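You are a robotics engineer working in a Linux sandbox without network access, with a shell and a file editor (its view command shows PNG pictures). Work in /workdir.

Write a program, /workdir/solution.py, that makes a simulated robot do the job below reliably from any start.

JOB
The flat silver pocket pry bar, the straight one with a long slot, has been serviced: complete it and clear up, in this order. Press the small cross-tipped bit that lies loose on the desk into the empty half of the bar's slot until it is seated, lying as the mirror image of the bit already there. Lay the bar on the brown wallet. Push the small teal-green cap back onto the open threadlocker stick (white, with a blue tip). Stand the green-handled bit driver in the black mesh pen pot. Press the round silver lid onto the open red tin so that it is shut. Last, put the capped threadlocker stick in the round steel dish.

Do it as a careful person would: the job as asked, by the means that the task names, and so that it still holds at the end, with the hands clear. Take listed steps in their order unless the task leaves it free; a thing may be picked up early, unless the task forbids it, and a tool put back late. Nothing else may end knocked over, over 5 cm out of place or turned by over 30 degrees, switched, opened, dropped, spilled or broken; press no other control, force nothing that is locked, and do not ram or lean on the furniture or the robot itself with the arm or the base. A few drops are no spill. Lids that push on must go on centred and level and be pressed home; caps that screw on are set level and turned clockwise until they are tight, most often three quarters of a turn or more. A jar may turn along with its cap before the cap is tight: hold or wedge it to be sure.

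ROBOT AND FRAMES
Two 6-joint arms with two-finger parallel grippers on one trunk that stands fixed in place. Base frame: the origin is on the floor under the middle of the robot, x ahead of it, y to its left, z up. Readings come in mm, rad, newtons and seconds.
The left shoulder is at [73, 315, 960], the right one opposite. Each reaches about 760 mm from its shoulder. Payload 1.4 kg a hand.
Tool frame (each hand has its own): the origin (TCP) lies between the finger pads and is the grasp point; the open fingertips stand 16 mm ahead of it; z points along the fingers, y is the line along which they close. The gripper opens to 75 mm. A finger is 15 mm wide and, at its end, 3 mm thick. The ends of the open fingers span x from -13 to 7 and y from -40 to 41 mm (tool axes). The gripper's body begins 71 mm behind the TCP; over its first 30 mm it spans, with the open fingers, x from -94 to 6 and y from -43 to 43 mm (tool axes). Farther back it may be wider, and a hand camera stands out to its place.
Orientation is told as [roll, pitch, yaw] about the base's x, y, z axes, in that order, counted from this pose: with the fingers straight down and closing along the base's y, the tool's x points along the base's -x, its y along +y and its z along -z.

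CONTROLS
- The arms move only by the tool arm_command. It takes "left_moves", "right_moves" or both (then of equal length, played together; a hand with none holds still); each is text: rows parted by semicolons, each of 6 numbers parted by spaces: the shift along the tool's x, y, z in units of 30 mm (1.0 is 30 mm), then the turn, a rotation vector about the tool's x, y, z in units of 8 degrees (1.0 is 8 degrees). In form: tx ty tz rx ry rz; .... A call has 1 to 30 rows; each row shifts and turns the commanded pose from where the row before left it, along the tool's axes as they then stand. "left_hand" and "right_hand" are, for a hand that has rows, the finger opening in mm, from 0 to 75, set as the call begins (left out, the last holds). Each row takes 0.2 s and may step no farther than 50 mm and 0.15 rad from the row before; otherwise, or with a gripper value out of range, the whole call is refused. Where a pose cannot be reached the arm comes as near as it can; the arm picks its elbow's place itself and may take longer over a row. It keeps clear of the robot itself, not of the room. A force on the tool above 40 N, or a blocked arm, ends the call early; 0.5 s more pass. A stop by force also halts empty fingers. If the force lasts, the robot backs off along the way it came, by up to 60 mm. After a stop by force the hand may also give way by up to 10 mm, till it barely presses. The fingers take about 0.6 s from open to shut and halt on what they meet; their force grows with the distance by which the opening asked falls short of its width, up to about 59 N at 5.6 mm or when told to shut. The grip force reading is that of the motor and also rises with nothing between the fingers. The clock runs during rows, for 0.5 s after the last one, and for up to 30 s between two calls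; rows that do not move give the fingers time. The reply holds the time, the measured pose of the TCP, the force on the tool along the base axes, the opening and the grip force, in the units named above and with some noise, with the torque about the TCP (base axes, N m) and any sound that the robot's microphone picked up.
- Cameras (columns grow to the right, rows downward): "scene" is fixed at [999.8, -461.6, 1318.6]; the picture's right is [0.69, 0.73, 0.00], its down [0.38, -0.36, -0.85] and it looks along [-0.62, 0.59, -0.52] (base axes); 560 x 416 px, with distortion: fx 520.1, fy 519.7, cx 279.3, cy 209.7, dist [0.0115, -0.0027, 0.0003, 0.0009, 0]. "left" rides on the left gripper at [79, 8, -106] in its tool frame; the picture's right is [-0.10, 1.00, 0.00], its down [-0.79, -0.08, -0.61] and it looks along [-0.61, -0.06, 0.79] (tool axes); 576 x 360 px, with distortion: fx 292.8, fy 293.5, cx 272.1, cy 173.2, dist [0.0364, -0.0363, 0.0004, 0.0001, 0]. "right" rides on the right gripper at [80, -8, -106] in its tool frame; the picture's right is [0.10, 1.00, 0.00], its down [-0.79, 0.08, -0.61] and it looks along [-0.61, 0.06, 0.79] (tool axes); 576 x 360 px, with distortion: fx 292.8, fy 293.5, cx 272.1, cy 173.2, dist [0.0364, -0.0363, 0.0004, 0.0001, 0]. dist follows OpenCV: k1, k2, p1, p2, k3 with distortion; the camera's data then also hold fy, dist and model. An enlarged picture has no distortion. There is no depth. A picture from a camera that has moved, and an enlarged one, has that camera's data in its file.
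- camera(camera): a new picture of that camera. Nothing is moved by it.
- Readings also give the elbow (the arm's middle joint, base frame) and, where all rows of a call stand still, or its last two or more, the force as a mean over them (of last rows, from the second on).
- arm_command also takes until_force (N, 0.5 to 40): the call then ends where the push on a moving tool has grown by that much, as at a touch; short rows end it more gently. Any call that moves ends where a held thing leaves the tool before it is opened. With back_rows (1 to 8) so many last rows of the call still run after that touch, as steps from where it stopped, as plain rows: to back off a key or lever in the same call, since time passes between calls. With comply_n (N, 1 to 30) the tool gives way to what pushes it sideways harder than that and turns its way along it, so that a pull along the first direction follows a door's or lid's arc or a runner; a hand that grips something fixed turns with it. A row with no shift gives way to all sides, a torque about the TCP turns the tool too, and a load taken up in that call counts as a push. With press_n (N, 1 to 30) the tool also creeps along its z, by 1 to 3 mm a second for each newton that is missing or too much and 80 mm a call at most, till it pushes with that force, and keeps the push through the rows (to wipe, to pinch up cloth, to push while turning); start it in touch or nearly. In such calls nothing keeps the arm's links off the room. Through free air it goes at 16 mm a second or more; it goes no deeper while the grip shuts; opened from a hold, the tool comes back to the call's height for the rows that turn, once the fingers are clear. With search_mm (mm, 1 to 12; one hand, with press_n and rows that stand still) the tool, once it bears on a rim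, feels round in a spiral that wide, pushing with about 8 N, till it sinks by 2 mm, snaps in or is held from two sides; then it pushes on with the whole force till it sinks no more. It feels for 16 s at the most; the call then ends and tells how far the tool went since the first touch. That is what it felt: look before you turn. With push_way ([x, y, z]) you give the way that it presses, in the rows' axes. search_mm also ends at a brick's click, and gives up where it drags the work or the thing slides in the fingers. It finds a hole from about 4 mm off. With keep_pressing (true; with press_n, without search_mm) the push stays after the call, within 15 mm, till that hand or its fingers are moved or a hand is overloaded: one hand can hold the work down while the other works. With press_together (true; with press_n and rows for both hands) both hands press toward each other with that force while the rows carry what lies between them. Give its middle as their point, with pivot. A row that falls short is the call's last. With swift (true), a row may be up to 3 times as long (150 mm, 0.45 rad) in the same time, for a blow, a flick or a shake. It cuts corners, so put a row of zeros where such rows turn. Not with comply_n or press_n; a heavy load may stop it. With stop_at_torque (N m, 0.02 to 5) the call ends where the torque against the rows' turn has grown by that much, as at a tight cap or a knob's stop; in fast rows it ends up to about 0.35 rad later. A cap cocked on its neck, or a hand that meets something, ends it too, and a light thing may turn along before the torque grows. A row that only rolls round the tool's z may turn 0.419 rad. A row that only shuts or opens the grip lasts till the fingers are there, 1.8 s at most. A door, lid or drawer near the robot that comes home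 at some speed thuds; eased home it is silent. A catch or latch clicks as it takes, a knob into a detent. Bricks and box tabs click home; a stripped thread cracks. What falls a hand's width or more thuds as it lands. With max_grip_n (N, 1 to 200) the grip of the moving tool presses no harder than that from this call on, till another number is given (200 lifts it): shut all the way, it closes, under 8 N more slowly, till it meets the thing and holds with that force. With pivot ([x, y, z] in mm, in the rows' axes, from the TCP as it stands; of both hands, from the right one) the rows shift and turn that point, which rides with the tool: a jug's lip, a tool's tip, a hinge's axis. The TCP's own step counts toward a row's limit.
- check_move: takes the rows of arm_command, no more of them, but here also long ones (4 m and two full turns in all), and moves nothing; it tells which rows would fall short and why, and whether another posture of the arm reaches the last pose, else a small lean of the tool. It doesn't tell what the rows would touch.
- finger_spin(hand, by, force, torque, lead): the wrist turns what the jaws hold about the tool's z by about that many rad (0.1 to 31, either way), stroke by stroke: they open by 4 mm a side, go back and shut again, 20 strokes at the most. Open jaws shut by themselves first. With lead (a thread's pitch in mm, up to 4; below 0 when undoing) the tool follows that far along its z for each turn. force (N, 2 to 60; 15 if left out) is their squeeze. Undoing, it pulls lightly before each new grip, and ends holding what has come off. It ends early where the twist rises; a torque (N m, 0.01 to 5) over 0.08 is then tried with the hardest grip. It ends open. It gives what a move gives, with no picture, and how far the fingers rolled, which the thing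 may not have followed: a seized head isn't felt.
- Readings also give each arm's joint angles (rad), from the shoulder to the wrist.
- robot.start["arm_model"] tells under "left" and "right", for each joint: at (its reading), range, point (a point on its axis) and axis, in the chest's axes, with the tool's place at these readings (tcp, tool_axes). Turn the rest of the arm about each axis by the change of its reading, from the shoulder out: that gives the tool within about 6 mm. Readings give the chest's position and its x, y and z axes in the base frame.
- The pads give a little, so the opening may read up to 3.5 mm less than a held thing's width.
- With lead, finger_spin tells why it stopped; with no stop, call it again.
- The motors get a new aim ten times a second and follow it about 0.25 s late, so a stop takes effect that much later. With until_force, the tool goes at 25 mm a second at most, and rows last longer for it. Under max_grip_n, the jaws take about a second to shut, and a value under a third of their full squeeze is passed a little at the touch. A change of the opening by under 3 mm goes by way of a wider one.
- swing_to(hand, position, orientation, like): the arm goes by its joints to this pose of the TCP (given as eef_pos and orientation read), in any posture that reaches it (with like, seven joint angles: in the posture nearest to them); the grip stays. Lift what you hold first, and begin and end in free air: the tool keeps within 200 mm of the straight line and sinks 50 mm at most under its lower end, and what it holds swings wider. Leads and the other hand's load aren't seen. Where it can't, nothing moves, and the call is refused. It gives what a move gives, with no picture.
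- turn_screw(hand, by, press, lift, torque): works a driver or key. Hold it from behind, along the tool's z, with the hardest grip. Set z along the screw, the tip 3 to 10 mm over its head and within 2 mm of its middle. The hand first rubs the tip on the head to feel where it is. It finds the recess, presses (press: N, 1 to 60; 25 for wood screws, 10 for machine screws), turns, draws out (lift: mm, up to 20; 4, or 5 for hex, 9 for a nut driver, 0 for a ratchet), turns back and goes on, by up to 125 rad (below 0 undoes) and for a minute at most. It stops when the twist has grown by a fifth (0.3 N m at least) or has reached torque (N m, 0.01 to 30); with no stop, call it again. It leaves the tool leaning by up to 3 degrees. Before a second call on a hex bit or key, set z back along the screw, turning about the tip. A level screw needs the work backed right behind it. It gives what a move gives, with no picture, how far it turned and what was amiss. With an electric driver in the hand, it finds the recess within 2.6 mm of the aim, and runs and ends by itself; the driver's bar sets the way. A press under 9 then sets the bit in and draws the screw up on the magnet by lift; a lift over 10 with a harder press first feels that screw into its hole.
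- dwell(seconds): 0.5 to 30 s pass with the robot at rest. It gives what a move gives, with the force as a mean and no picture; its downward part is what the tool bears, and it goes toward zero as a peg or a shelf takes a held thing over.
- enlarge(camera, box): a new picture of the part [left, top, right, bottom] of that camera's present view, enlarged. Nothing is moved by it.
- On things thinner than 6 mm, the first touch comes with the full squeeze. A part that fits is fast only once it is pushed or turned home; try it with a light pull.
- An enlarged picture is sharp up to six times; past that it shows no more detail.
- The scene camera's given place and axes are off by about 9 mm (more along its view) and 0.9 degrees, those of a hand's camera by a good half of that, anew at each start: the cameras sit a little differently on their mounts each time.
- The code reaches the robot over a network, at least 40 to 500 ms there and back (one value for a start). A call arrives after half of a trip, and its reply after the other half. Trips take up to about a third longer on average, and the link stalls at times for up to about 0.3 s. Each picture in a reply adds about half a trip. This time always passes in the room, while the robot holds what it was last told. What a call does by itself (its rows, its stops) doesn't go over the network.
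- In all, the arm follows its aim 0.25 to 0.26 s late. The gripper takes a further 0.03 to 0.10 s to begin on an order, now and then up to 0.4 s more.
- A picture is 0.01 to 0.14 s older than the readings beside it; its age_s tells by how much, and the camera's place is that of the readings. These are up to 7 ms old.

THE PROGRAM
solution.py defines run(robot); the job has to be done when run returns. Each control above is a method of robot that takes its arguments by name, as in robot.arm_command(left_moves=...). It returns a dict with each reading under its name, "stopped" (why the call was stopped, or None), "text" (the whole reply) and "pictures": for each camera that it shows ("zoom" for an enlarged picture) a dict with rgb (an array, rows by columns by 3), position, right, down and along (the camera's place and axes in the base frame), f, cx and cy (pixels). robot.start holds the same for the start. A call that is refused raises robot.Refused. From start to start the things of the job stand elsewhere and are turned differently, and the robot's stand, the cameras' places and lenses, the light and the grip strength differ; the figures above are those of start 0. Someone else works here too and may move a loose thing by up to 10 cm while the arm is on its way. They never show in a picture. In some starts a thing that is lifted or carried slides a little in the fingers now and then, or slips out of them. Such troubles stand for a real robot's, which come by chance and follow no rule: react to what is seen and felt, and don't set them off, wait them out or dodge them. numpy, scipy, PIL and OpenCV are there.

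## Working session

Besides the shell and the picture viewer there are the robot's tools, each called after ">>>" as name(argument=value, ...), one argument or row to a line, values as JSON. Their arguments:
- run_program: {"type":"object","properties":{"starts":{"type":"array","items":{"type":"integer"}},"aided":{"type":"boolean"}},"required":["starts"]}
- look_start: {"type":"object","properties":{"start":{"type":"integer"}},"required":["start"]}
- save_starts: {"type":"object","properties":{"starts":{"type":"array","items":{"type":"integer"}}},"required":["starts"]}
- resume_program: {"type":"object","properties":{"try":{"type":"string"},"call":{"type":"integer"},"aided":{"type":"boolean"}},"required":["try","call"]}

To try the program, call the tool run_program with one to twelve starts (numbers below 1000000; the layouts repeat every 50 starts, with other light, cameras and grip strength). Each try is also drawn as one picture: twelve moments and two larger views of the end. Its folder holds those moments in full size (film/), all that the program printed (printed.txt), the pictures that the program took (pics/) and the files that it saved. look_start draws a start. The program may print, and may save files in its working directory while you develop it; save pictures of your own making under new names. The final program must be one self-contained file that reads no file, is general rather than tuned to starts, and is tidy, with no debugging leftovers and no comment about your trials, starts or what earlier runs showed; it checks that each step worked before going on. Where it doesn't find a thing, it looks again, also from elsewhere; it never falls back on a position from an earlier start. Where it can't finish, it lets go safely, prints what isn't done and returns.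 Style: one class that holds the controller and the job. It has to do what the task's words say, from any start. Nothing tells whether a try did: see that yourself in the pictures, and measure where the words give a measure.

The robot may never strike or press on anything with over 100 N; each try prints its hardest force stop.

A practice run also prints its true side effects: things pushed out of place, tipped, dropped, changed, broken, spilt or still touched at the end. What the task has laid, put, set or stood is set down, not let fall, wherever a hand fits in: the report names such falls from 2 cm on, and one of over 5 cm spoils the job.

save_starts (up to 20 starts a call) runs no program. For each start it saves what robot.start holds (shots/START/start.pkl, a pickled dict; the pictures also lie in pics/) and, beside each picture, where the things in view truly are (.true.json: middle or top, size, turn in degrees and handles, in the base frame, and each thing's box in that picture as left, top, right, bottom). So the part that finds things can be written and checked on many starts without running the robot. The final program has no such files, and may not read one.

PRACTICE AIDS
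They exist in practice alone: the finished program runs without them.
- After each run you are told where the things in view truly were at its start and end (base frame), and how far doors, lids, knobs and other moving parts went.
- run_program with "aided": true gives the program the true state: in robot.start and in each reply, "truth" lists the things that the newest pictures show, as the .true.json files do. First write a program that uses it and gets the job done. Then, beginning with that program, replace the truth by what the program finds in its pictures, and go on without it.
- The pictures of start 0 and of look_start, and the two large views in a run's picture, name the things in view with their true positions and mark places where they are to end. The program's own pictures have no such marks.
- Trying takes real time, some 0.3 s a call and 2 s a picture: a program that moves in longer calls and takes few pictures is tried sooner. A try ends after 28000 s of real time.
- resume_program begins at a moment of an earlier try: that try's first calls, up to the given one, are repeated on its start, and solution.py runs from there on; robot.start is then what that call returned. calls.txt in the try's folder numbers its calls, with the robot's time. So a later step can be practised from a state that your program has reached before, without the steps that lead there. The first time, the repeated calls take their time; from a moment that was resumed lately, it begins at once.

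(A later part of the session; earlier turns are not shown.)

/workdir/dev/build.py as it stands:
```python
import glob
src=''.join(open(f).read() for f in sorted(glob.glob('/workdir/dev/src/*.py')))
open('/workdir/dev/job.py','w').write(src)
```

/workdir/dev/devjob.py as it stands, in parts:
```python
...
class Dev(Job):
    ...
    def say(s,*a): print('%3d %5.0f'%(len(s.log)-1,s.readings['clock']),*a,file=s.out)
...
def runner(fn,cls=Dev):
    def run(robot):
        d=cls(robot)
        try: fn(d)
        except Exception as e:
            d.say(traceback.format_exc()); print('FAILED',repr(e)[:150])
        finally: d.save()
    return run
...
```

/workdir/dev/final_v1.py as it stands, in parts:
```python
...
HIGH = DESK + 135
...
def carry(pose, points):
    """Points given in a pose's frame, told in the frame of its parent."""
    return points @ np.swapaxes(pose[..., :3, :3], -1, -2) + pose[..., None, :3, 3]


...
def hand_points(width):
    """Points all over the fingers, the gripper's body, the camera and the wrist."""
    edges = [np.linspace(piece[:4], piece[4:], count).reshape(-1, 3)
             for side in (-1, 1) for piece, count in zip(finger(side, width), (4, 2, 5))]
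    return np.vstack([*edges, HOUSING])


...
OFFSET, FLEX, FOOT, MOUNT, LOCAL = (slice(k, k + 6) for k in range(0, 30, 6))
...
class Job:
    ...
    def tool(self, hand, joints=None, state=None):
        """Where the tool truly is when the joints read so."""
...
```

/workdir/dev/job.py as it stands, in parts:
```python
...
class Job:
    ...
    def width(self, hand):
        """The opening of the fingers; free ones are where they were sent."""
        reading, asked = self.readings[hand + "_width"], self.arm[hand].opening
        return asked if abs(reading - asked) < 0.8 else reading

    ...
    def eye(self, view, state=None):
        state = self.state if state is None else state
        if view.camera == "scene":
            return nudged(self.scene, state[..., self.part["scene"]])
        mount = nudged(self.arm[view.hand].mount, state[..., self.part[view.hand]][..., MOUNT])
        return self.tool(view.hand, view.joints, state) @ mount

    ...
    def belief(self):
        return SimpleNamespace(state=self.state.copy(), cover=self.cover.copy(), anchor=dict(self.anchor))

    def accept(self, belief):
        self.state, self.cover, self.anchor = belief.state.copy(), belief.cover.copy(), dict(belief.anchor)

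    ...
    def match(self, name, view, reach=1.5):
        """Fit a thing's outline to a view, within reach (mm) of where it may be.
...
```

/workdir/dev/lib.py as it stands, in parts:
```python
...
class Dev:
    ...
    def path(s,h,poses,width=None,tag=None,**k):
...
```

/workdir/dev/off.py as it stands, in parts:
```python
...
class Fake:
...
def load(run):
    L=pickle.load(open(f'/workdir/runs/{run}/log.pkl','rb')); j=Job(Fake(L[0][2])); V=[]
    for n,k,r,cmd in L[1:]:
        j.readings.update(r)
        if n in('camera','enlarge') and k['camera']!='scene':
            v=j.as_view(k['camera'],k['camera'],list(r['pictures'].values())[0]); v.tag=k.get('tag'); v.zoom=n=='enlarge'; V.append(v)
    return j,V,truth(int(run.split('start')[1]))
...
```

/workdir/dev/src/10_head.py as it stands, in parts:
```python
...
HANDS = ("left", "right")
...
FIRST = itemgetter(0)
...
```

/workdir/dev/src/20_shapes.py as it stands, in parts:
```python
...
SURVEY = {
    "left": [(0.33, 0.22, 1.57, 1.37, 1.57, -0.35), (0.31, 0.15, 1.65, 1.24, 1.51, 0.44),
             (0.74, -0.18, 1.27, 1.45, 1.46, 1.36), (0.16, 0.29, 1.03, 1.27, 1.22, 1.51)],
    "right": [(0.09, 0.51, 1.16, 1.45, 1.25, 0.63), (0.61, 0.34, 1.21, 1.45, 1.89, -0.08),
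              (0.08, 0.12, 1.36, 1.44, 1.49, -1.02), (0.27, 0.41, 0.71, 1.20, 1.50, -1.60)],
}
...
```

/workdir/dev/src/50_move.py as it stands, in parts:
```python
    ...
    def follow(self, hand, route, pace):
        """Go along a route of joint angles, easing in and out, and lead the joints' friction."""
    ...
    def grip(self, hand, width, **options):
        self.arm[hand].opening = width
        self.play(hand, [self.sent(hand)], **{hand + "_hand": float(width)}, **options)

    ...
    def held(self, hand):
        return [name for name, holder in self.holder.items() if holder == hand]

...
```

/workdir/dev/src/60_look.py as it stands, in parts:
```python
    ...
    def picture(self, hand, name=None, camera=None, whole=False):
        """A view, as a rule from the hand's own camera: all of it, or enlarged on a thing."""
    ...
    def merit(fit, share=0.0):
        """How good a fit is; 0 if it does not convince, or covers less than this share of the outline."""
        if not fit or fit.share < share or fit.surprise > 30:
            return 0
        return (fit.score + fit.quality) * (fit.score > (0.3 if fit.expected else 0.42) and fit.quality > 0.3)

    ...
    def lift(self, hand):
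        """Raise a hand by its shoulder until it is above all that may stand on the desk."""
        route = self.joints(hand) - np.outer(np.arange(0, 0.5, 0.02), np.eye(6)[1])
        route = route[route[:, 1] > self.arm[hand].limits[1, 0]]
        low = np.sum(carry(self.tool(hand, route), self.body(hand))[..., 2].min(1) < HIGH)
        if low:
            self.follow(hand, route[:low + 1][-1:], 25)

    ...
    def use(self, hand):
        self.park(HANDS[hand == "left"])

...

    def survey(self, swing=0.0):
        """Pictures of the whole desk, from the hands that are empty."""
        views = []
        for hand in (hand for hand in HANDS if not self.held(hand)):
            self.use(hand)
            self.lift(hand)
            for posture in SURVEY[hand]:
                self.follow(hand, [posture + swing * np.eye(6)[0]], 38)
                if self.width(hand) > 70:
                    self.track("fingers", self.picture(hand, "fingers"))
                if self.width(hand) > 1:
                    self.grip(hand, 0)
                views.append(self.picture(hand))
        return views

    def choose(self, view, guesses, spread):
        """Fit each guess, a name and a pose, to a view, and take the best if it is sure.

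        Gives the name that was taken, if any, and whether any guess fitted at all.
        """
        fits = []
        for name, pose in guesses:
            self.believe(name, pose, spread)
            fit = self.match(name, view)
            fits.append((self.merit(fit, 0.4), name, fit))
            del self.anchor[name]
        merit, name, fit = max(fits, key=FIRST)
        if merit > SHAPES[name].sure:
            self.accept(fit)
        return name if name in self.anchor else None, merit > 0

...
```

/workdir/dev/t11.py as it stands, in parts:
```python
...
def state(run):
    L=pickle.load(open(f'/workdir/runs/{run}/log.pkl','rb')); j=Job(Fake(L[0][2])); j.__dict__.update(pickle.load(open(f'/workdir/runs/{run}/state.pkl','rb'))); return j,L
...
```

```bash
cd /workdir; cp dev/final_v1.py solution.py; d=$(ls -d runs/*_start46 | tail -1); echo $d; cat $d/out.txt | cut -c1-170; ls $d/ov; cat dev/off.py; grep -n '"bit"' dev/src/20_shapes.py dev/src/10_head.py
```

```text
runs/043_start46
  0     0 STEP find_all
  5     9 match l f571 fingers sc0.52 q0.48 sh0.56 su6 
 16    29 match r f574 fingers sc0.74 q0.82 sh0.54 su7 
 27    60 match l f620 bar sc0.60 q0.46 sh0.99 su2 est [457.8 328.4 763.5] 134 0 true [470 329 764] -47 0
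 27    60 match l f620 bar sc0.79 q0.82 sh0.99 su2 est [461.7 324.1 763.5] -46 0 true [470 329 764] -47 0
 29    64 match l f1331 bit sc0.55 q0.73 sh0.95 su0 est [392.  198.8 763.2] 136 0 true [400 202 763] -45 0
 29    64 match l f1331 bit sc0.48 q0.39 sh0.93 su1 est [393.2 197.  763.2] -42 0 true [400 202 763] -45 0
 30    64 match s f2197 wallet sc0.77 q0.71 sh1.00 su1 est [532.8 169.4 769. ] 137 0 true [535 172 769] -45 0
 31    64 match s f3342 tin sc0.78 q0.85 sh0.93 su1 est [419.1  97.2 788.5] -0 0 true [421 102 789] 122 0
 32    64 match s f2566 dish sc0.72 q0.69 sh1.00 su1 est [706.6  34.8 781. ] 0 0 true [709 35 781] 122 0
 33    64 match s f2029 pot sc0.69 q0.55 sh0.86 su4 est [ 621.6 -190.9  808.5] 3 0 true [622 -190 809] 75 0
 33    64 found ['cap', 'stick', 'wallet', 'tin', 'lid', 'dish', 'pot', 'driver', 'bar', 'bit']
 33    64 PLAN bit left tilt 10 [-6. -0. 17.] 0.5s 
 36    72 match l f1448 bit sc0.38 q0.53 sh0.94 su12 est [392.5 200.2 763.2] 136 0 true [400 202 763] -45 0
 36    72 match l f1448 bit sc0.57 q0.77 sh0.90 su3 est [388.6 204.8 763.2] 136 0 true [400 202 763] -45 0
 37    76 settle 1 from [ -1.6   1.4 -34.3] to [ 0.2 -0.2 -0. ] b [ 0.  -0.2 -0. ]
 38    76 match l f1444 bit sc0.70 q0.80 sh0.93 su1 est [388.7 204.8 763.2] 136 0 true [400 202 763] -45 0
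 39    78 settle 1 from [ -0.   -0.1 -11. ] to [-0.7 -0.2 -0.1] b [ 0.  -0.2  0.1]
 40    80     [-0.1  0.3 -1.8] F [2.0, -1.2, -0.2]
 41    81     [-0.2  0.3 -2.2] F [1.6, -0.6, 3.8]
 41    81 descend True
 43    83 match l f1385 bit sc0.59 q0.68 sh0.92 su2 est [389.  204.3 763.2] 136 0 true [399 201 763] -45 0
 43    83 match l f1385 bit sc0.59 q0.71 sh0.92 su0 est [388.3 204.7 763.2] 136 0 true [399 201 763] -45 0
 44    86 TAKE bit width 6.4 [ 7.7 -0.3 16.1]
 46    88 match l f1211 bit sc0.51 q0.35 sh0.59 su56 est [386.3 201.7 776.7] 137 3 true [396 198 777] -45 0
 46    88 match l f1211 bit sc0.46 q0.41 sh0.60 su33 est [385.9 201.1 776.6] 137 3 true [396 198 777] -45 0
 48    90 match l f1183 bit sc0.45 q0.44 sh0.59 su52 est [386.8 202.  797.4] 137 3 true [396 198 798] -45 0
 48    90 match l f1183 bit sc0.41 q0.46 sh0.60 su32 est [386.6 201.3 797.4] 137 2 true [396 198 798] -45 0
 49    93 settle 1 from [ -0.9  -0.3 -29. ] to [0.1 0.  0.9] b [ 0.  -0.2  0.1]
 50    95     [ 0.8 -0.3  0.6] F [0.9, -0.9, 1.2]
 51    96     [ 0.  -0.  -0.6] F [3.0, -0.9, 3.4]
 52    98     [ 0.  -0.1 -0.5] F [1.0, 0.1, 4.1]
 52    98 descend True
 52    98 RELEASE bit [  35.7 -136.1   -0.7]
 56   103 match l f807 bit sc0.60 q0.69 sh0.93 su1 est [385.8 200.1 763.2] 137 0 true [396 197 763] -45 0
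 56   103 match l f807 bit sc0.60 q0.68 sh0.93 su0 est [385.8 200.1 763.2] 137 0 true [396 197 763] -45 0
 56   103 SETBACK Setback('the bit sits badly in the hand')
 58   108 PLAN bit left tilt 10 [-6. -0. 17.] 11.3s 
 61   123 match l f1657 bit sc0.56 q0.65 sh0.93 su2 est [386.2 199.9 763.2] 136 0 true [396 197 763] -45 0
 61   123 match l f1657 bit sc0.55 q0.71 sh0.93 su0 est [386.8 199.6 763.2] 136 0 true [396 197 763] -45 0
 64   129 settle 3 from [  4.9  -5.5 -31.4] to [-0.9  0.2  1.1] b [-0.  -0.2  0.1]
 65   129 match l f1420 bit sc0.75 q0.81 sh0.93 su2 est [386.2 200.  763.2] 137 0 true [396 197 763] -45 0
 66   132 settle 1 from [-1.5  0.3  0.8] to [-1.   0.2 -0.2] b [ 0.1 -0.   0.1]
 67   132 match l f1466 bit sc0.71 q0.78 sh0.93 su0 est [386.3 200.  763.2] 137 0 true [396 197 763] -45 0
 69   136 settle 2 from [ -1.    0.3 -10.6] to [ 0.  -0.3  0.4] b [ 0.1 -0.4  0.2]
 70   138     [-0.1  0.3  0.1] F [2.0, -1.1, 2.2]
 71   139     [-0.2  0.3 -0.4] F [-0.7, -0.9, 5.0]
 71   139 descend True
 73   140 match l f1368 bit sc0.55 q0.72 sh0.93 su0 est [386.3 199.8 763.2] 137 0 true [396 197 763] -45 0
 73   140 match l f1368 bit sc0.55 q0.72 sh0.92 su0 est [386.1 199.7 763.2] 137 0 true [396 197 763] -45 0
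 74   144 TAKE bit width 6.0 [ 8.2 -0.1 16. ]
 76   146 match l f1198 bit sc0.49 q0.36 sh0.61 su60 est [384.7 196.6 779.2] 139 3 true [393 193 779] -43 1
 76   146 match l f1198 bit sc0.41 q0.53 sh0.61 su35 est [384.  196.3 779.2] 138 2 true [393 193 779] -43 1
 78   148 match l f1170 bit sc0.45 q0.52 sh0.61 su57 est [382.5 197.3 798.9] 138 2 true [391 194 799] -43 0
 78   148 match l f1170 bit sc0.38 q0.57 sh0.62 su34 est [382.1 196.9 799. ] 138 2 true [391 194 799] -43 0
 79   151 settle 1 from [  1.   -0.1 -30. ] to [ 0.4 -0.5 -0.4] b [ 0.1 -0.2  0.1]
 80   153     [-1.1  0.6  0.6] F [1.4, 0.4, 0.8]
 81   154     [-0.8  0.5 -0.4] F [1.9, -2.1, 3.8]
 82   156     [-0.8  0.5 -0.5] F [-1.2, 0.0, 5.9]
 82   156 descend True
 82   156 RELEASE bit [  35.9 -141.7   -0.6]
 86   161 match l f801 bit sc0.65 q0.72 sh0.93 su1 est [381.7 196.  763.2] 138 0 true [391 194 763] -44 0
 86   161 SETBACK Setback('the bit sits badly in the hand')
 88   166 PLAN bit left tilt 5 [-7.  0. 17.] 18.2s 
 91   188 match l f1609 bit sc0.60 q0.75 sh0.94 su1 est [381.9 195.9 763.2] 138 0 true [391 194 763] -44 0
 92   191 settle 1 from [  3.6  -2.5 -32.5] to [-0.  -0.4  0.4] b [ 0.1 -0.5  0.3]
 93   191 match l f1387 bit sc0.74 q0.78 sh0.93 su0 est [381.8 195.9 763.2] 138 0 true [391 194 763] -44 0
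 94   194 settle 1 from [ -0.1  -0.6 -10.3] to [-0.3 -0.3 -0.1] b [ 0.1 -0.5  0.3]
 95   195     [ 1.3 -0.4  0. ] F [2.4, -1.1, -1.1]
 96   196     [ 1.2 -0.4 -1. ] F [-1.3, -0.3, 3.0]
 97   198     [ 1.2 -0.3 -1.1] F [2.3, 0.4, 3.3]
 97   198 descend True
 99   200 match l f1300 bit sc0.65 q0.69 sh0.93 su3 est [381.9 195.7 763.2] 138 0 true [391 194 763] -43 0
 99   200 match l f1300 bit sc0.59 q0.65 sh0.93 su0 est [380.7 196.1 763.2] 138 0 true [391 194 763] -43 0
100   203 TAKE bit width 6.2 [10.3 -1.1 16.5]
102   205 match l f1144 bit sc0.50 q0.20 sh0.71 su48 est [381.7 193.1 779.4] 139 3 true [389 189 780] -43 3
102   205 match l f1144 bit sc0.51 q0.39 sh0.73 su31 est [381.6 192.2 778.8] 139 5 true [389 189 780] -43 3
104   207 match l f1120 bit sc0.47 q0.38 sh0.71 su48 est [379.1 192.4 797.6] 139 2 true [387 189 798] -44 3
104   207 match l f1120 bit sc0.48 q0.49 sh0.71 su29 est [379.  191.7 797.3] 138 2 true [387 189 798] -44 3
105   210 settle 1 from [ -0.2   0.7 -29.2] to [ 1.  -0.1  0.3] b [ 0.1 -0.1 -0.1]
106   212     [-1.   0.2  0.1] F [1.7, -1.1, 0.7]
107   214     [-1.6  0.4 -0.8] F [1.2, -1.0, 4.5]
108   215     [-1.4  0.4 -0.7] F [3.5, -2.6, 4.0]
108   215 descend True
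108   215 RELEASE bit [  35.4 -148.3   -1. ]
112   220 match l f788 bit sc0.69 q0.75 sh0.94 su1 est [376.8 190.7 763.2] 138 0 true [386 189 763] -43 0
112   220 SETBACK Setback('the bit sits badly in the hand')
005.jpg
016.jpg
027.jpg
029.jpg
030.jpg
031.jpg
032.jpg
033.jpg
036.jpg
038.jpg
043.jpg
046.jpg
048.jpg
056.jpg
061.jpg
065.jpg
067.jpg
073.jpg
076.jpg
078.jpg
086.jpg
091.jpg
093.jpg
099.jpg
102.jpg
104.jpg
112.jpg
"""offline helpers"""
import sys; sys.path.insert(0,'/workdir/dev')
import build, pickle, numpy as np, cv2
import job; from job import *
from truth import truth
np.set_printoptions(precision=2,suppress=True,linewidth=200)
NAMES={'bar':'pocket pry bar','bit':'cross bit','wallet':'wallet','cap':'threadlocker cap','stick':'threadlocker stick','driver':'magnetic bit handle','pot':'pen pot','tin':'lever-lid tin','lid':'tin lid','dish':'steel parts dish'}
class Fake:
    def __init__(s,start): s.start=start
def true_pose(T,n):
    t=T[NAMES[n]]; return frame([*t['centre'][:2],DESK],spin(Z*(t['yaw']+(180 if n=='bit' else 0))*DEG))
def load(run):
    L=pickle.load(open(f'/workdir/runs/{run}/log.pkl','rb')); j=Job(Fake(L[0][2])); V=[]
    for n,k,r,cmd in L[1:]:
        j.readings.update(r)
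        if n in('camera','enlarge') and k['camera']!='scene':
            v=j.as_view(k['camera'],k['camera'],list(r['pictures'].values())[0]); v.tag=k.get('tag'); v.zoom=n=='enlarge'; V.append(v)
    return j,V,truth(int(run.split('start')[1]))
def draw(j,v,names,state=None,im=None,col=(0,255,0),up=1):
    state=j.state if state is None else state
    if im is None: im=cv2.resize(v.rgb[:,:,::-1].copy(),None,fx=up,fy=up,interpolation=cv2.INTER_CUBIC)
    for n in names:
        p,d,s=j.outline(n,v,state)
        if len(p):
            u=project(v,carry(inverse(j.eye(v,state))@j.pose(n,state,v),p))
            for a in (u+0.5)*up-0.5: cv2.circle(im,(int(a[0]*16),int(a[1]*16)),10,col,-1,cv2.LINE_AA,4)
    return im
def tile(ims,cols,path='/workdir/view/m.png',sc=1):
    H=max(i.shape[0] for i in ims);W=max(i.shape[1] for i in ims); o=np.zeros((H*-(-len(ims)//cols),W*cols,3),np.uint8)
    for k,i in enumerate(ims): o[k//cols*H:k//cols*H+i.shape[0],k%cols*W:k%cols*W+i.shape[1]]=i
    cv2.imwrite(path,cv2.resize(o,None,fx=sc,fy=sc,interpolation=cv2.INTER_AREA))
def label(im,t): cv2.putText(im,t,(3,14),0,0.45,(0,255,255),1); return im
dev/src/20_shapes.py:63:    "bit": shape(
dev/src/20_shapes.py:117:    "bit": [("edge", BIT), ("light", BIT), ("busy", BIT * [1.1, 1.2, 1]), ("busy", BIT * [1.1, 1.2, 1])],
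dev/src/20_shapes.py:126:TURNS = {"wallet": (180, 15), "driver": (360, 10), "bar": (180, 5), "bit": (180, 15),
dev/src/20_shapes.py:129:HOMES = {"bit": "bar", "bar": "wallet", "upturned bar": "wallet", "cap": "stick", "driver": "pot", "lid": "tin",
dev/src/20_shapes.py:131:MATES = {"bit": "bar", "cap": "stick", "stick": "cap"}
dev/src/20_shapes.py:153:    "bit": grip_of([(-6.9, 0, 3.2, 0)], 7.3, 18, 25, 3, 0, 30, range(-10, 31, 5), range(-6, 7, 3), ease=12),
dev/src/20_shapes.py:168:PRESS_SPOTS = {"bit": [(-6, 0, 6.4), (-4, 0, 6.4), (-8, 0, 6.4), (2, 0, 6.4)], "cap": [(0, 0, 24)] * 2}
dev/src/20_shapes.py:169:SNAPPING = ("bit", "cap", "lid")
```

```bash
cd /workdir; python - <<'E'
import cv2,numpy as np
d='runs/043_start46/ov/'
ims=[cv2.resize(cv2.imread(d+'%03d.jpg'%k),(768,480)) for k in (5,16,43,46)]
cv2.imwrite('view/m.png',np.vstack([np.hstack(ims[:2]),np.hstack(ims[2:])]))
E
grep -n "def finger" -A22 dev/src/*.py | cut -c1-170; grep -n "def shape" -A25 dev/src/*.py | cut -c1-170; grep -h "fingers sc" runs/0[34]*/out.txt | awk '{print $4,$7,$8,$9,$10}' | sort -k3 | head -30; grep -h "fingers sc" runs/0[34]*/out.txt | wc -l
```

```text
dev/src/20_shapes.py:16:def finger(side, width):
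dev/src/20_shapes.py-17-    """One finger in three pieces, its end first, in the tool's frame."""
dev/src/20_shapes.py-18-    def section(z, back, thickness):
dev/src/20_shapes.py-19-        return block([back, 7.0], side * (width / 2 + np.array([0, thickness])), [z])
dev/src/20_shapes.py-20-    sections = [section(16, -4.2, 2.7), section(-4, -22, 6.0), section(-14, -31, 7.7),
dev/src/20_shapes.py-21-                section(-71, -94, 26)]
dev/src/20_shapes.py-22-    return [np.vstack(pair) for pair in zip(sections, sections[1:])]
dev/src/20_shapes.py-23-
dev/src/20_shapes.py-24-
dev/src/20_shapes.py-25-def hand_points(width):
dev/src/20_shapes.py-26-    """Points all over the fingers, the gripper's body, the camera and the wrist."""
dev/src/20_shapes.py-27-    edges = [np.linspace(piece[:4], piece[4:], count).reshape(-1, 3)
dev/src/20_shapes.py-28-             for side in (-1, 1) for piece, count in zip(finger(side, width), (4, 2, 5))]
dev/src/20_shapes.py-29-    return np.vstack([*edges, HOUSING])
dev/src/20_shapes.py-30-
dev/src/20_shapes.py-31-
dev/src/20_shapes.py-32-def hull_points(form):
dev/src/20_shapes.py-33-    """A few points that span a thing."""
dev/src/20_shapes.py-34-    if form.radius:
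dev/src/20_shapes.py-35-        return np.vstack([ring(form.radius, z, sides=10) for z in np.linspace(0, form.top, 3)])
dev/src/20_shapes.py-36-    return form.middle + form.half * block(np.linspace(-1, 1, 9), [-1, 1], [-1, 1])
dev/src/20_shapes.py-37-
dev/src/20_shapes.py-38-
dev/src/20_shapes.py:3:def shape(solids, lines=(), near=(), far=(), grain=0.5, silhouette=True, hollow=False, radius=0, focus=None, sure=0.9):
dev/src/20_shapes.py-4-    """Convex bodies and the lines that show on them; of some rings only one half shows.
dev/src/20_shapes.py-5-
dev/src/20_shapes.py-6-    The grain is how true to life they are (mm); a fit of more merit than sure is no mishap.
dev/src/20_shapes.py-7-    """
dev/src/20_shapes.py-8-    points = np.vstack(solids)
dev/src/20_shapes.py-9-    return SimpleNamespace(
dev/src/20_shapes.py-10-        solids=[solid(s) for s in solids], grain=grain, silhouette=silhouette, hollow=hollow, sure=sure,
dev/src/20_shapes.py-11-        lines=[(line, half) for group, half in ((lines, 0), (near, 1), (far, -1)) for line in group],
dev/src/20_shapes.py-12-        points=points, focus=points if focus is None else focus, radius=radius, top=points[:, 2].max(),
dev/src/20_shapes.py-13-        middle=(points.min(0) + points.max(0)) / 2, half=np.ptp(points, axis=0) / 2)
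dev/src/20_shapes.py-14-
dev/src/20_shapes.py-15-
dev/src/20_shapes.py-16-def finger(side, width):
dev/src/20_shapes.py-17-    """One finger in three pieces, its end first, in the tool's frame."""
dev/src/20_shapes.py-18-    def section(z, back, thickness):
dev/src/20_shapes.py-19-        return block([back, 7.0], side * (width / 2 + np.array([0, thickness])), [z])
dev/src/20_shapes.py-20-    sections = [section(16, -4.2, 2.7), section(-4, -22, 6.0), section(-14, -31, 7.7),
dev/src/20_shapes.py-21-                section(-71, -94, 26)]
dev/src/20_shapes.py-22-    return [np.vstack(pair) for pair in zip(sections, sections[1:])]
dev/src/20_shapes.py-23-
dev/src/20_shapes.py-24-
dev/src/20_shapes.py-25-def hand_points(width):
dev/src/20_shapes.py-26-    """Points all over the fingers, the gripper's body, the camera and the wrist."""
dev/src/20_shapes.py-27-    edges = [np.linspace(piece[:4], piece[4:], count).reshape(-1, 3)
dev/src/20_shapes.py-28-             for side in (-1, 1) for piece, count in zip(finger(side, width), (4, 2, 5))]
--
dev/src/40_see.py:25:    def shape_of(self, name, view):
dev/src/40_see.py-26-        if name == "fingers":
dev/src/40_see.py-27-            return shape([finger(side, view.width)[0] for side in (-1, 1)])
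dev/src/40_see.py-28-        return SHAPES[name]
dev/src/40_see.py-29-
dev/src/40_see.py-30-    def blockers(self, name, view, state, lifted):
dev/src/40_see.py-31-        """The bodies that may stand in front of a thing, each with its pose and a margin."""
dev/src/40_see.py-32-        tool = self.tool(view.hand, view.joints, state)
dev/src/40_see.py-33-        parts = [part for side in (-1, 1) for part in finger(side, view.width)[name == "fingers":]]
dev/src/40_see.py-34-        bodies = [(solid(part), tool, 0.1 if name in self.holder else 1.0) for part in parts + [PALM]]
dev/src/40_see.py-35-        for other in set(self.anchor) - {name, HOMES.get(name) if lifted else None}:
dev/src/40_see.py-36-            bodies += [(body, self.pose(other, state, view), 1.0) for body in SHAPES[other].solids]
dev/src/40_see.py-37-        return bodies
dev/src/40_see.py-38-
dev/src/40_see.py-39-    def outline(self, name, view, state, pose=None):
dev/src/40_see.py-40-        """Points on the edges of a thing that the view should show, and the edges' directions."""
dev/src/40_see.py-41-        form, eye = self.shape_of(name, view), self.eye(view, state)
dev/src/40_see.py-42-        pose = self.pose(name, state, view) if pose is None else pose
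dev/src/40_see.py-43-        seen = inverse(eye) @ pose
dev/src/40_see.py-44-        lines = list(form.lines)
dev/src/40_see.py-45-        for body in form.solids if form.silhouette else ():
dev/src/40_see.py-46-            hull = cv2.convexHull(project(view, carry(seen, body.points)).astype(np.float32),
dev/src/40_see.py-47-                                  returnPoints=False)[:, 0]
dev/src/40_see.py-48-            lines.append((body.points[np.r_[hull, hull[0]]], 0))
dev/src/40_see.py-49-        ways = [np.r_[0, np.cumsum(norm(np.diff(project(view, carry(seen, line)), axis=0)))]
dev/src/40_see.py-50-                for line, _ in lines]
r sc0.40 q0.15 sh0.55 su17
r sc0.36 q0.19 sh0.55 su10
r sc0.42 q0.34 sh0.55 su24
r sc0.52 q0.37 sh0.55 su1
r sc0.51 q0.37 sh0.55 su2
r sc0.52 q0.40 sh0.55 su7
r sc0.38 q0.41 sh0.55 su0
r sc0.58 q0.41 sh0.56 su6
r sc0.35 q0.46 sh0.55 su0
r sc0.41 q0.47 sh0.55 su1
r sc0.54 q0.48 sh0.55 su2
l sc0.52 q0.48 sh0.56 su6
r sc0.53 q0.49 sh0.55 su1
r sc0.40 q0.51 sh0.55 su0
r sc0.42 q0.51 sh0.55 su0
r sc0.39 q0.52 sh0.55 su0
r sc0.38 q0.52 sh0.55 su1
r sc0.38 q0.52 sh0.55 su1
r sc0.50 q0.52 sh0.55 su1
r sc0.36 q0.53 sh0.55 su0
r sc0.36 q0.54 sh0.55 su0
r sc0.39 q0.54 sh0.55 su0
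r sc0.47 q0.55 sh0.55 su0
r sc0.48 q0.55 sh0.55 su0
r sc0.62 q0.55 sh0.56 su4
r sc0.45 q0.56 sh0.55 su0
r sc0.48 q0.56 sh0.55 su0
r sc0.52 q0.56 sh0.55 su0
r sc0.52 q0.56 sh0.55 su0
r sc0.50 q0.56 sh0.55 su1
199
```

View /workdir/view/m.png

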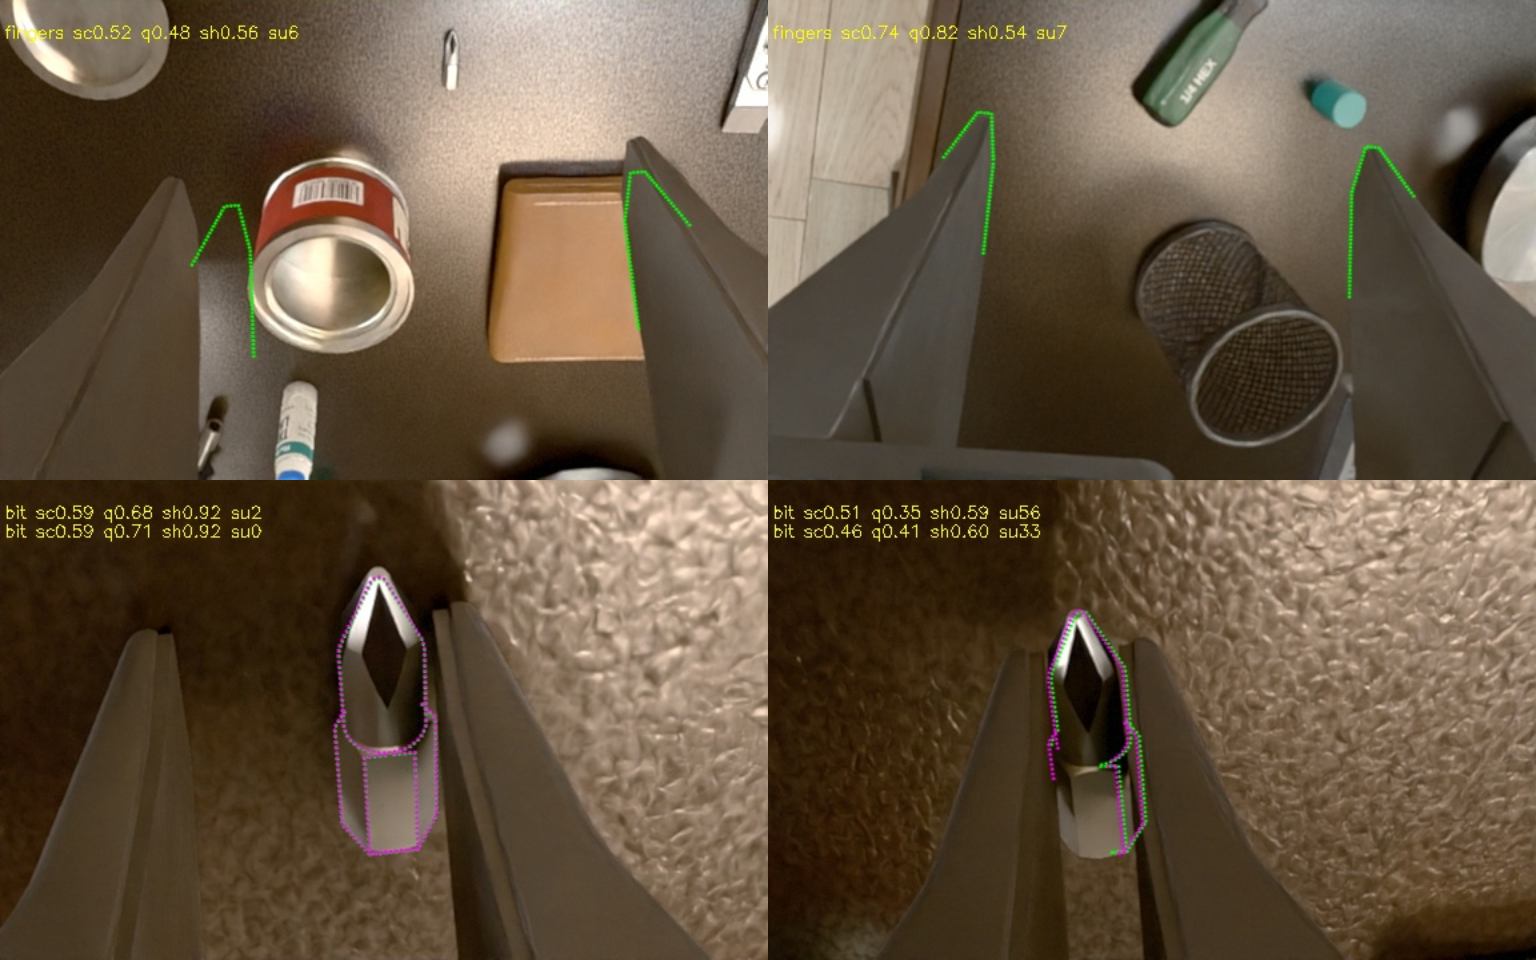

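```bash
cd /workdir; grep -n "SURVEY" -A4 dev/src/20_shapes.py dev/src/10_head.py | head -20; grep -n "def follow" -A24 dev/src/50_move.py; grep -n "def calibrate" -A16 dev/src/45_find.py; grep -H "fingers sc" runs/0[34]*/out.txt | awk '{print $1,$5,$8,$9,$11}' | sort -k4 | head -14; cat dev/ed.py
cp -r dev/src dev/src_v1
python - <<'E'
p='/workdir/dev/src/60_look.py'; s=open(p).read()
old=s[s.index('    def survey(self'):s.index('    def choose(self')]
new='''    def find_fingers(self, hand):
        """Learn from the open fingers how the camera sits on the hand.

        Edges behind them can mislead, so the fit is taken that holds best against several backgrounds.
        """
        views = []
        for posture in SURVEY[hand][[0, 1, 2, 3]]:
            self.follow(hand, [posture], 38)
            views.append(self.picture(hand, "fingers"))
        start = self.belief()
        best = 0, start
        for view in views:
            self.accept(start)
            fit = self.match("fingers", view)
            if self.merit(fit, 0.45):
                self.accept(fit)
                checks = [self.match("fingers", other) for other in views]
                best = max(best, (sum(map(self.merit, [fit, *checks])), fit), key=FIRST)
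        self.accept(best[1])

    def survey(self, swing=0.0):
        """Pictures of the whole desk, from the hands that are empty."""
        views = []
        for hand in (hand for hand in HANDS if not self.held(hand)):
            self.use(hand)
            self.lift(hand)
            if self.width(hand) > 70:
                self.find_fingers(hand)
            for posture in SURVEY[hand]:
                self.follow(hand, [posture + swing * np.eye(6)[0]], 38)
                if self.width(hand) > 1:
                    self.grip(hand, 0)
                views.append(self.picture(hand))
        return views

'''
open(p,'w').write(s.replace(old,new))
E
```

```text
dev/src/20_shapes.py:137:SURVEY = {
dev/src/20_shapes.py-138-    "left": [(0.33, 0.22, 1.57, 1.37, 1.57, -0.35), (0.31, 0.15, 1.65, 1.24, 1.51, 0.44),
dev/src/20_shapes.py-139-             (0.74, -0.18, 1.27, 1.45, 1.46, 1.36), (0.16, 0.29, 1.03, 1.27, 1.22, 1.51)],
dev/src/20_shapes.py-140-    "right": [(0.09, 0.51, 1.16, 1.45, 1.25, 0.63), (0.61, 0.34, 1.21, 1.45, 1.89, -0.08),
dev/src/20_shapes.py-141-              (0.08, 0.12, 1.36, 1.44, 1.49, -1.02), (0.27, 0.41, 0.71, 1.20, 1.50, -1.60)],
52:    def follow(self, hand, route, pace):
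53-        """Go along a route of joint angles, easing in and out, and lead the joints' friction."""
54-        route = np.vstack([self.joints(hand), route])
55-        poses = self.forward(hand, route)
56-        legs = change_from(poses[:-1], poses[1:])
57-        lengths = [norm(legs[:, :3]), 300 * norm(legs[:, 3:]), 350 * abs(np.diff(route[:, 2]))]
58-        way = np.r_[0, np.cumsum(np.max(lengths, 0) + 1e-6)]
59-        count = int(way[-1] / pace) + 3
60-        marks = np.cumsum(np.minimum(np.minimum(np.arange(1, count + 1), np.arange(count, 0, -1)), 2.5))
61-        path = np.transpose([np.interp(marks / marks[-1] * way[-1], way, angles) for angles in route.T])
62-        lead, path = np.zeros(6), np.vstack([route[0], path])
63-        for row, step in zip(path[1:], np.diff(path, axis=0)):
64-            lead = np.clip(lead + 4 * step, -SLIDING, SLIDING)
65-            row += lead
66-        swaying = path[-1, 2] < STRETCHED and way[-1] > 60
67-        self.play(hand, [*path[1:], *[path[-1]] * (9 if swaying else 1)])
68-        short = route[-1] - self.joints(hand)
69-        if abs(short).max() > 6 * DEG:
70-            self.halt(hand)
71-            raise Setback(f"the {hand} arm did not get where it was sent")
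72-        self.lean_on(hand, 0.7 * (short - np.clip(short, -SLIDING * 0.8, SLIDING * 0.8)))
73-
74-    def slide(self, hand, pose, pace=12):
75-        """Move the tool in a straight line."""
76-        start = self.tool(hand)
40:    def calibrate(self, views):
41-        """Learn the arms' errors from how the coloured things shift from view to view.
42-
43-        One kind of landmark may be mistaken, so each in turn is left to the last.
44-        """
45-        marks = []
46-        for name in LANDMARKS:
47-            for view in views:
48-                score, pose = next(self.sightings(name, [view]), (0, None))
49-                if score > 0.35 and self.outline(name, view, self.state, pose)[2] > 0.5:
50-                    point = MARKS[name][0][1][0] * Z
51-                    pixel = project(view, carry(inverse(self.eye(view)) @ pose, point))[0]
52-                    marks.append((score, name, view, pose, point, pixel))
53-        start, best = self.belief(), (-1, None)
54-        for last in LANDMARKS:
55-            self.accept(start)
56-            support = 0
runs/031_start34/out.txt: r sc0.58 q0.41 su6
runs/043_start46/out.txt: l sc0.52 q0.48 su6
runs/030_start34/out.txt: r sc0.62 q0.55 su4
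runs/031_start25/out.txt: l sc0.79 q0.57 su3
runs/030_start25/out.txt: l sc0.80 q0.58 su3
runs/037_start25/out.txt: l sc0.81 q0.61 su3
runs/035_start25/out.txt: l sc0.80 q0.67 su4
runs/041_start58/out.txt: r sc0.66 q0.72 su3
runs/040_start73/out.txt: r sc0.69 q0.74 su0
runs/037_start25/out.txt: r sc0.71 q0.75 su3
runs/034_start24/out.txt: r sc0.69 q0.76 su1
runs/030_start25/out.txt: r sc0.73 q0.77 su2
runs/032_start19/out.txt: l sc0.78 q0.78 su1
runs/037_start35/out.txt: l sc0.80 q0.78 su4
def sub(p,*pairs):
    p='/workdir/dev/src/'+p if '/' not in p else p
    s=open(p).read()
    for a,b in pairs:
        assert a in s,(p,a); s=s.replace(a,b)
    open(p,'w').write(s)
def cut(p,a,b,new):
    p='/workdir/dev/src/'+p if '/' not in p else p
    s=open(p).read(); i=s.index(a); k=s.index(b,i) if b else len(s); open(p,'w').write(s[:i]+new+s[k:])
```

```bash
cd /workdir; sed -i 's/for posture in SURVEY\[hand\]\[\[0, 1, 2, 3\]\]:/for posture in SURVEY[hand]:/' dev/src/60_look.py; python dev/build.py; mkdir -p /tmp/w; cd /tmp/w; cat > t.py <<'E'
import sys; sys.path.insert(0,'/workdir/dev')
from off import *
L=pickle.load(open('/workdir/runs/043_start46/log.pkl','rb')); j=Job(Fake(L[0][2]))
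print('HIGH',HIGH)
for h in HANDS:
    S=np.array(SURVEY[h])
    for a,b in ((0,1),(1,2),(2,3),(3,0)):
        r=np.linspace(S[a],S[b],30); print(h,a,b,carry(j.tool(h,r),hand_points(75))[...,2].min().round())
E
python t.py; cd /workdir; cmp solution.py dev/final_v1.py; cat > solution.py <<'E'
import sys; sys.path.insert(0,'/workdir/dev')
from devjob import *
def fn(d):
    for h in HANDS: d.lift(h)
    for h in HANDS:
        d.use(h); d.find_fingers(h); d.say('MOUNT',h,d.state[d.part[h]][MOUNT][:3])
run=runner(fn)
E
```

```text
HIGH 895.0
left 0 1 961.0
left 1 2 961.0
left 2 3 1111.0
left 3 0 967.0
right 0 1 974.0
right 1 2 1010.0
right 2 3 1039.0
right 3 0 974.0
```

>>> run_program(
  starts=[46,34,25,43],
  aided=true,
)

```text
start 46: the program ran to its end; ended at 42 s after 20 calls; force stops 0; side effects: none; picture: runs/044_start46/film.png
truly, at the start (base frame, mm): pocket pry bar middle [470.0, 329.0, 764.0], turned -47.0 degrees; wallet middle [535.0, 172.0, 769.0], turned -45.0 degrees; threadlocker stick middle [491.0, -6.0, 794.0], turned -44.0 degrees; magnetic bit handle middle [488.0, -110.0, 771.0], turned 113.0 degrees; pen pot middle [622.0, -190.0, 809.0], turned 75.0 degrees; lever-lid tin middle [421.0, 102.0, 789.0], turned 122.0 degrees; steel parts dish middle [709.0, 35.0, 781.0], turned 122.0 degrees; notch screw middle [446.0, 356.0, 767.0], turned -47.0 degrees; pry bar cover plate middle [462.0, 338.0, 768.0], turned -47.0 degrees; socket-end screw middle [429.0, 374.0, 767.0], turned -47.0 degrees; flat bit middle [463.0, 337.0, 766.0], turned -47.0 degrees; tip-end screw middle [503.0, 293.0, 767.0], turned -47.0 degrees; cross bit middle [400.0, 202.0, 763.0], turned -45.0 degrees; tin lid middle [276.0,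 106.0, 764.0], turned -45.0 degrees; threadlocker cap middle [562.0, -74.0, 772.0], turned -45.0 degrees; bunch of keys middle [629.0, 544.0, 763.0], turned -15.0 degrees
truly, at the end (base frame, mm): pocket pry bar middle [470.0, 329.0, 764.0], turned -47.0 degrees; wallet middle [535.0, 172.0, 769.0], turned -45.0 degrees; threadlocker stick middle [491.0, -6.0, 794.0], turned -44.0 degrees; magnetic bit handle middle [488.0, -110.0, 771.0], turned 113.0 degrees; pen pot middle [622.0, -190.0, 809.0], turned 75.0 degrees; lever-lid tin middle [421.0, 102.0, 789.0], turned 122.0 degrees; steel parts dish middle [709.0, 35.0, 781.0], turned 122.0 degrees; socket-end screw middle [429.0, 374.0, 767.0], turned -47.0 degrees; notch screw middle [446.0, 356.0, 767.0], turned -47.0 degrees; pry bar cover plate middle [462.0, 338.0, 768.0], turned -47.0 degrees; flat bit middle [463.0, 337.0, 766.0], turned -47.0 degrees; tip-end screw middle [503.0, 293.0, 767.0], turned -47.0 degrees; vernier calliper middle [65.0, 562.0, 763.0], turned -45.0 degrees; bunch of keys middle [629.0, 544.0, 763.0], turned -15.0 degrees; cross bit middle [400.0, 202.0, 763.0], turned -45.0 degrees; polishing cloth middle [353.0, 821.0, 761.0]

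start 34: the program ran to its end; ended at 37 s after 20 calls; force stops 0; side effects: none; picture: runs/044_start34/film.png
truly, at the start (base frame, mm): pocket pry bar middle [595.0, 383.0, 764.0], turned -47.0 degrees; wallet middle [612.0, 218.0, 769.0], turned -38.0 degrees; threadlocker stick middle [598.0, -70.0, 794.0], turned -11.0 degrees; magnetic bit handle middle [525.0, -71.0, 771.0], turned -38.0 degrees; pen pot middle [715.0, -173.0, 809.0], turned 69.0 degrees; lever-lid tin middle [508.0, 78.0, 789.0], turned -29.0 degrees; steel parts dish middle [742.0, 120.0, 781.0], turned -45.0 degrees; vernier calliper middle [189.0, 615.0, 763.0], turned -45.0 degrees; calliper slide middle [164.0, 657.0, 764.0], slid to -0.0 (shut 0.0, open 100.0); polishing cloth middle [424.0, 821.0, 761.0]; pry bar cover plate middle [587.0, 391.0, 768.0], turned -47.0 degrees; kitchen scale middle [173.0, 887.0, 769.0], turned -43.0 degrees; cross bit middle [523.0, 255.0, 763.0], turned -45.0 degrees; bunch of keys middle [700.0, 544.0, 763.0], turned -15.0 degrees; threadlocker cap middle [686.0, -21.0, 772.0], turned -45.0 degrees; tin lid middle [346.0, 106.0, 764.0], turned -45.0 degrees
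truly, at the end (base frame, mm): pocket pry bar middle [595.0, 383.0, 764.0], turned -47.0 degrees; wallet middle [612.0, 218.0, 769.0], turned -38.0 degrees; threadlocker stick middle [598.0, -70.0, 794.0], turned -11.0 degrees; magnetic bit handle middle [525.0, -71.0, 771.0], turned -38.0 degrees; pen pot middle [715.0, -173.0, 809.0], turned 69.0 degrees; lever-lid tin middle [508.0, 78.0, 789.0], turned -29.0 degrees; steel parts dish middle [742.0, 120.0, 781.0], turned -45.0 degrees; vernier calliper middle [189.0, 615.0, 763.0], turned -45.0 degrees; pry bar cover plate middle [587.0, 391.0, 768.0], turned -47.0 degrees; calliper slide middle [164.0, 657.0, 764.0], slid to -0.0 (shut 0.0, open 100.0); flat bit middle [587.0, 391.0, 766.0], turned -47.0 degrees; cross bit middle [523.0, 255.0, 763.0], turned -45.0 degrees; polishing cloth middle [424.0, 821.0, 761.0]; bunch of keys middle [700.0, 544.0, 763.0], turned -15.0 degrees; tin lid middle [346.0, 106.0, 764.0], turned -45.0 degrees
truly, parts that move: calliper slide slides from 0 (shut) to 100 (open) mm: -0 at the start, -0 to -0 on the way, -0 at the end

start 25: the program ran to its end; ended at 38 s after 20 calls; force stops 0; side effects: none; picture: runs/044_start25/film.png
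truly, at the start (base frame, mm): pocket pry bar middle [527.0, 385.0, 764.0], turned -47.0 degrees; wallet middle [541.0, 207.0, 769.0], turned 140.0 degrees; threadlocker stick middle [512.0, 11.0, 794.0], turned 135.0 degrees; magnetic bit handle middle [447.0, -73.0, 771.0], turned -123.0 degrees; pen pot middle [554.0, -121.0, 809.0], turned 9.0 degrees; lever-lid tin middle [386.0, 51.0, 789.0], turned 112.0 degrees; steel parts dish middle [735.0, 61.0, 781.0], turned 47.0 degrees; vernier calliper middle [121.0, 619.0, 763.0], turned -45.0 degrees; calliper slide middle [96.0, 661.0, 764.0], slid to -0.0 (shut 0.0, open 100.0); polishing cloth middle [353.0, 821.0, 761.0]; pry bar cover plate middle [519.0, 394.0, 768.0], turned -47.0 degrees; flat bit middle [519.0, 393.0, 766.0], turned -47.0 degrees; bunch of keys middle [629.0, 544.0, 763.0], turned -15.0 degrees; cross bit middle [456.0, 258.0, 763.0], turned -45.0 degrees; threadlocker cap middle [619.0, -18.0, 772.0], turned -45.0 degrees; kitchen scale middle [106.0, 891.0, 769.0], turned -43.0 degrees
truly, at the end (base frame, mm): pocket pry bar middle [527.0, 385.0, 764.0], turned -47.0 degrees; wallet middle [541.0, 207.0, 769.0], turned 140.0 degrees; threadlocker stick middle [512.0, 11.0, 794.0], turned 135.0 degrees; magnetic bit handle middle [447.0, -73.0, 771.0], turned -123.0 degrees; pen pot middle [554.0, -121.0, 809.0], turned 9.0 degrees; lever-lid tin middle [386.0, 51.0, 789.0], turned 112.0 degrees; steel parts dish middle [735.0, 61.0, 781.0], turned 47.0 degrees; pry bar cover plate middle [519.0, 394.0, 768.0], turned -47.0 degrees; flat bit middle [519.0, 393.0, 766.0], turned -47.0 degrees; cross bit middle [456.0, 258.0, 763.0], turned -45.0 degrees; bunch of keys middle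 [629.0, 544.0, 763.0], turned -15.0 degrees; vernier calliper middle [121.0, 619.0, 763.0], turned -45.0 degrees; calliper slide middle [96.0, 661.0, 764.0], slid to -0.0 (shut 0.0, open 100.0); polishing cloth middle [353.0, 821.0, 761.0]; coin middle [686.0, 622.0, 761.0], turned -45.0 degrees; coin middle [707.0, 587.0, 761.0], turned -45.0 degrees
truly, parts that move: calliper slide slides from 0 (shut) to 100 (open) mm: -0 at the start, -0 to -0 on the way, -0 at the end

start 43: the program ran to its end; ended at 41 s after 20 calls; force stops 0; side effects: none; picture: runs/044_start43/film.png
truly, at the start (base frame, mm): pocket pry bar middle [489.0, 419.0, 764.0], turned -47.0 degrees; wallet middle [554.0, 262.0, 769.0], turned -45.0 degrees; threadlocker stick middle [548.0, -18.0, 794.0], turned 23.0 degrees; magnetic bit handle middle [470.0, 60.0, 771.0], turned 44.0 degrees; pen pot middle [634.0, -153.0, 809.0], turned 44.0 degrees; lever-lid tin middle [354.0, 59.0, 789.0], turned 48.0 degrees; steel parts dish middle [638.0, 157.0, 781.0], turned -45.0 degrees; vernier calliper middle [84.0, 652.0, 763.0], turned -45.0 degrees; calliper slide middle [59.0, 694.0, 764.0], slid to -0.0 (shut 0.0, open 100.0); pry bar cover plate middle [481.0, 427.0, 768.0], turned -47.0 degrees; flat bit middle [482.0, 427.0, 766.0], turned -47.0 degrees; polishing cloth middle [318.0, 857.0, 761.0]; bunch of keys middle [594.0, 580.0, 763.0], turned -15.0 degrees; cross bit middle [419.0, 291.0, 763.0], turned -45.0 degrees; threadlocker cap middle [581.0, 16.0, 772.0], turned -45.0 degrees; kitchen scale middle [69.0, 924.0, 769.0], turned -43.0 degrees
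truly, at the end (base frame, mm): pocket pry bar middle [489.0, 419.0, 764.0], turned -47.0 degrees; wallet middle [554.0, 262.0, 769.0], turned -45.0 degrees; threadlocker stick middle [548.0, -18.0, 794.0], turned 23.0 degrees; magnetic bit handle middle [470.0, 60.0, 771.0], turned 44.0 degrees; pen pot middle [634.0, -153.0, 809.0], turned 44.0 degrees; lever-lid tin middle [354.0, 59.0, 789.0], turned 48.0 degrees; steel parts dish middle [638.0, 157.0, 781.0], turned -45.0 degrees; pry bar cover plate middle [481.0, 427.0, 768.0], turned -47.0 degrees; flat bit middle [482.0, 427.0, 766.0], turned -47.0 degrees; cross bit middle [419.0, 291.0, 763.0], turned -45.0 degrees; bunch of keys middle [594.0, 580.0, 763.0], turned -15.0 degrees; vernier calliper middle [84.0, 652.0, 763.0], turned -45.0 degrees; coin middle [651.0, 658.0, 761.0], turned -45.0 degrees; coin middle [672.0, 622.0, 761.0], turned -45.0 degrees; calliper slide middle [59.0, 694.0, 764.0], slid to -0.0 (shut 0.0, open 100.0); polishing cloth middle [318.0, 857.0, 761.0]
truly, parts that move: calliper slide slides from 0 (shut) to 100 (open) mm: -0 at the start, -0 to -0 on the way, -0 at the end
```

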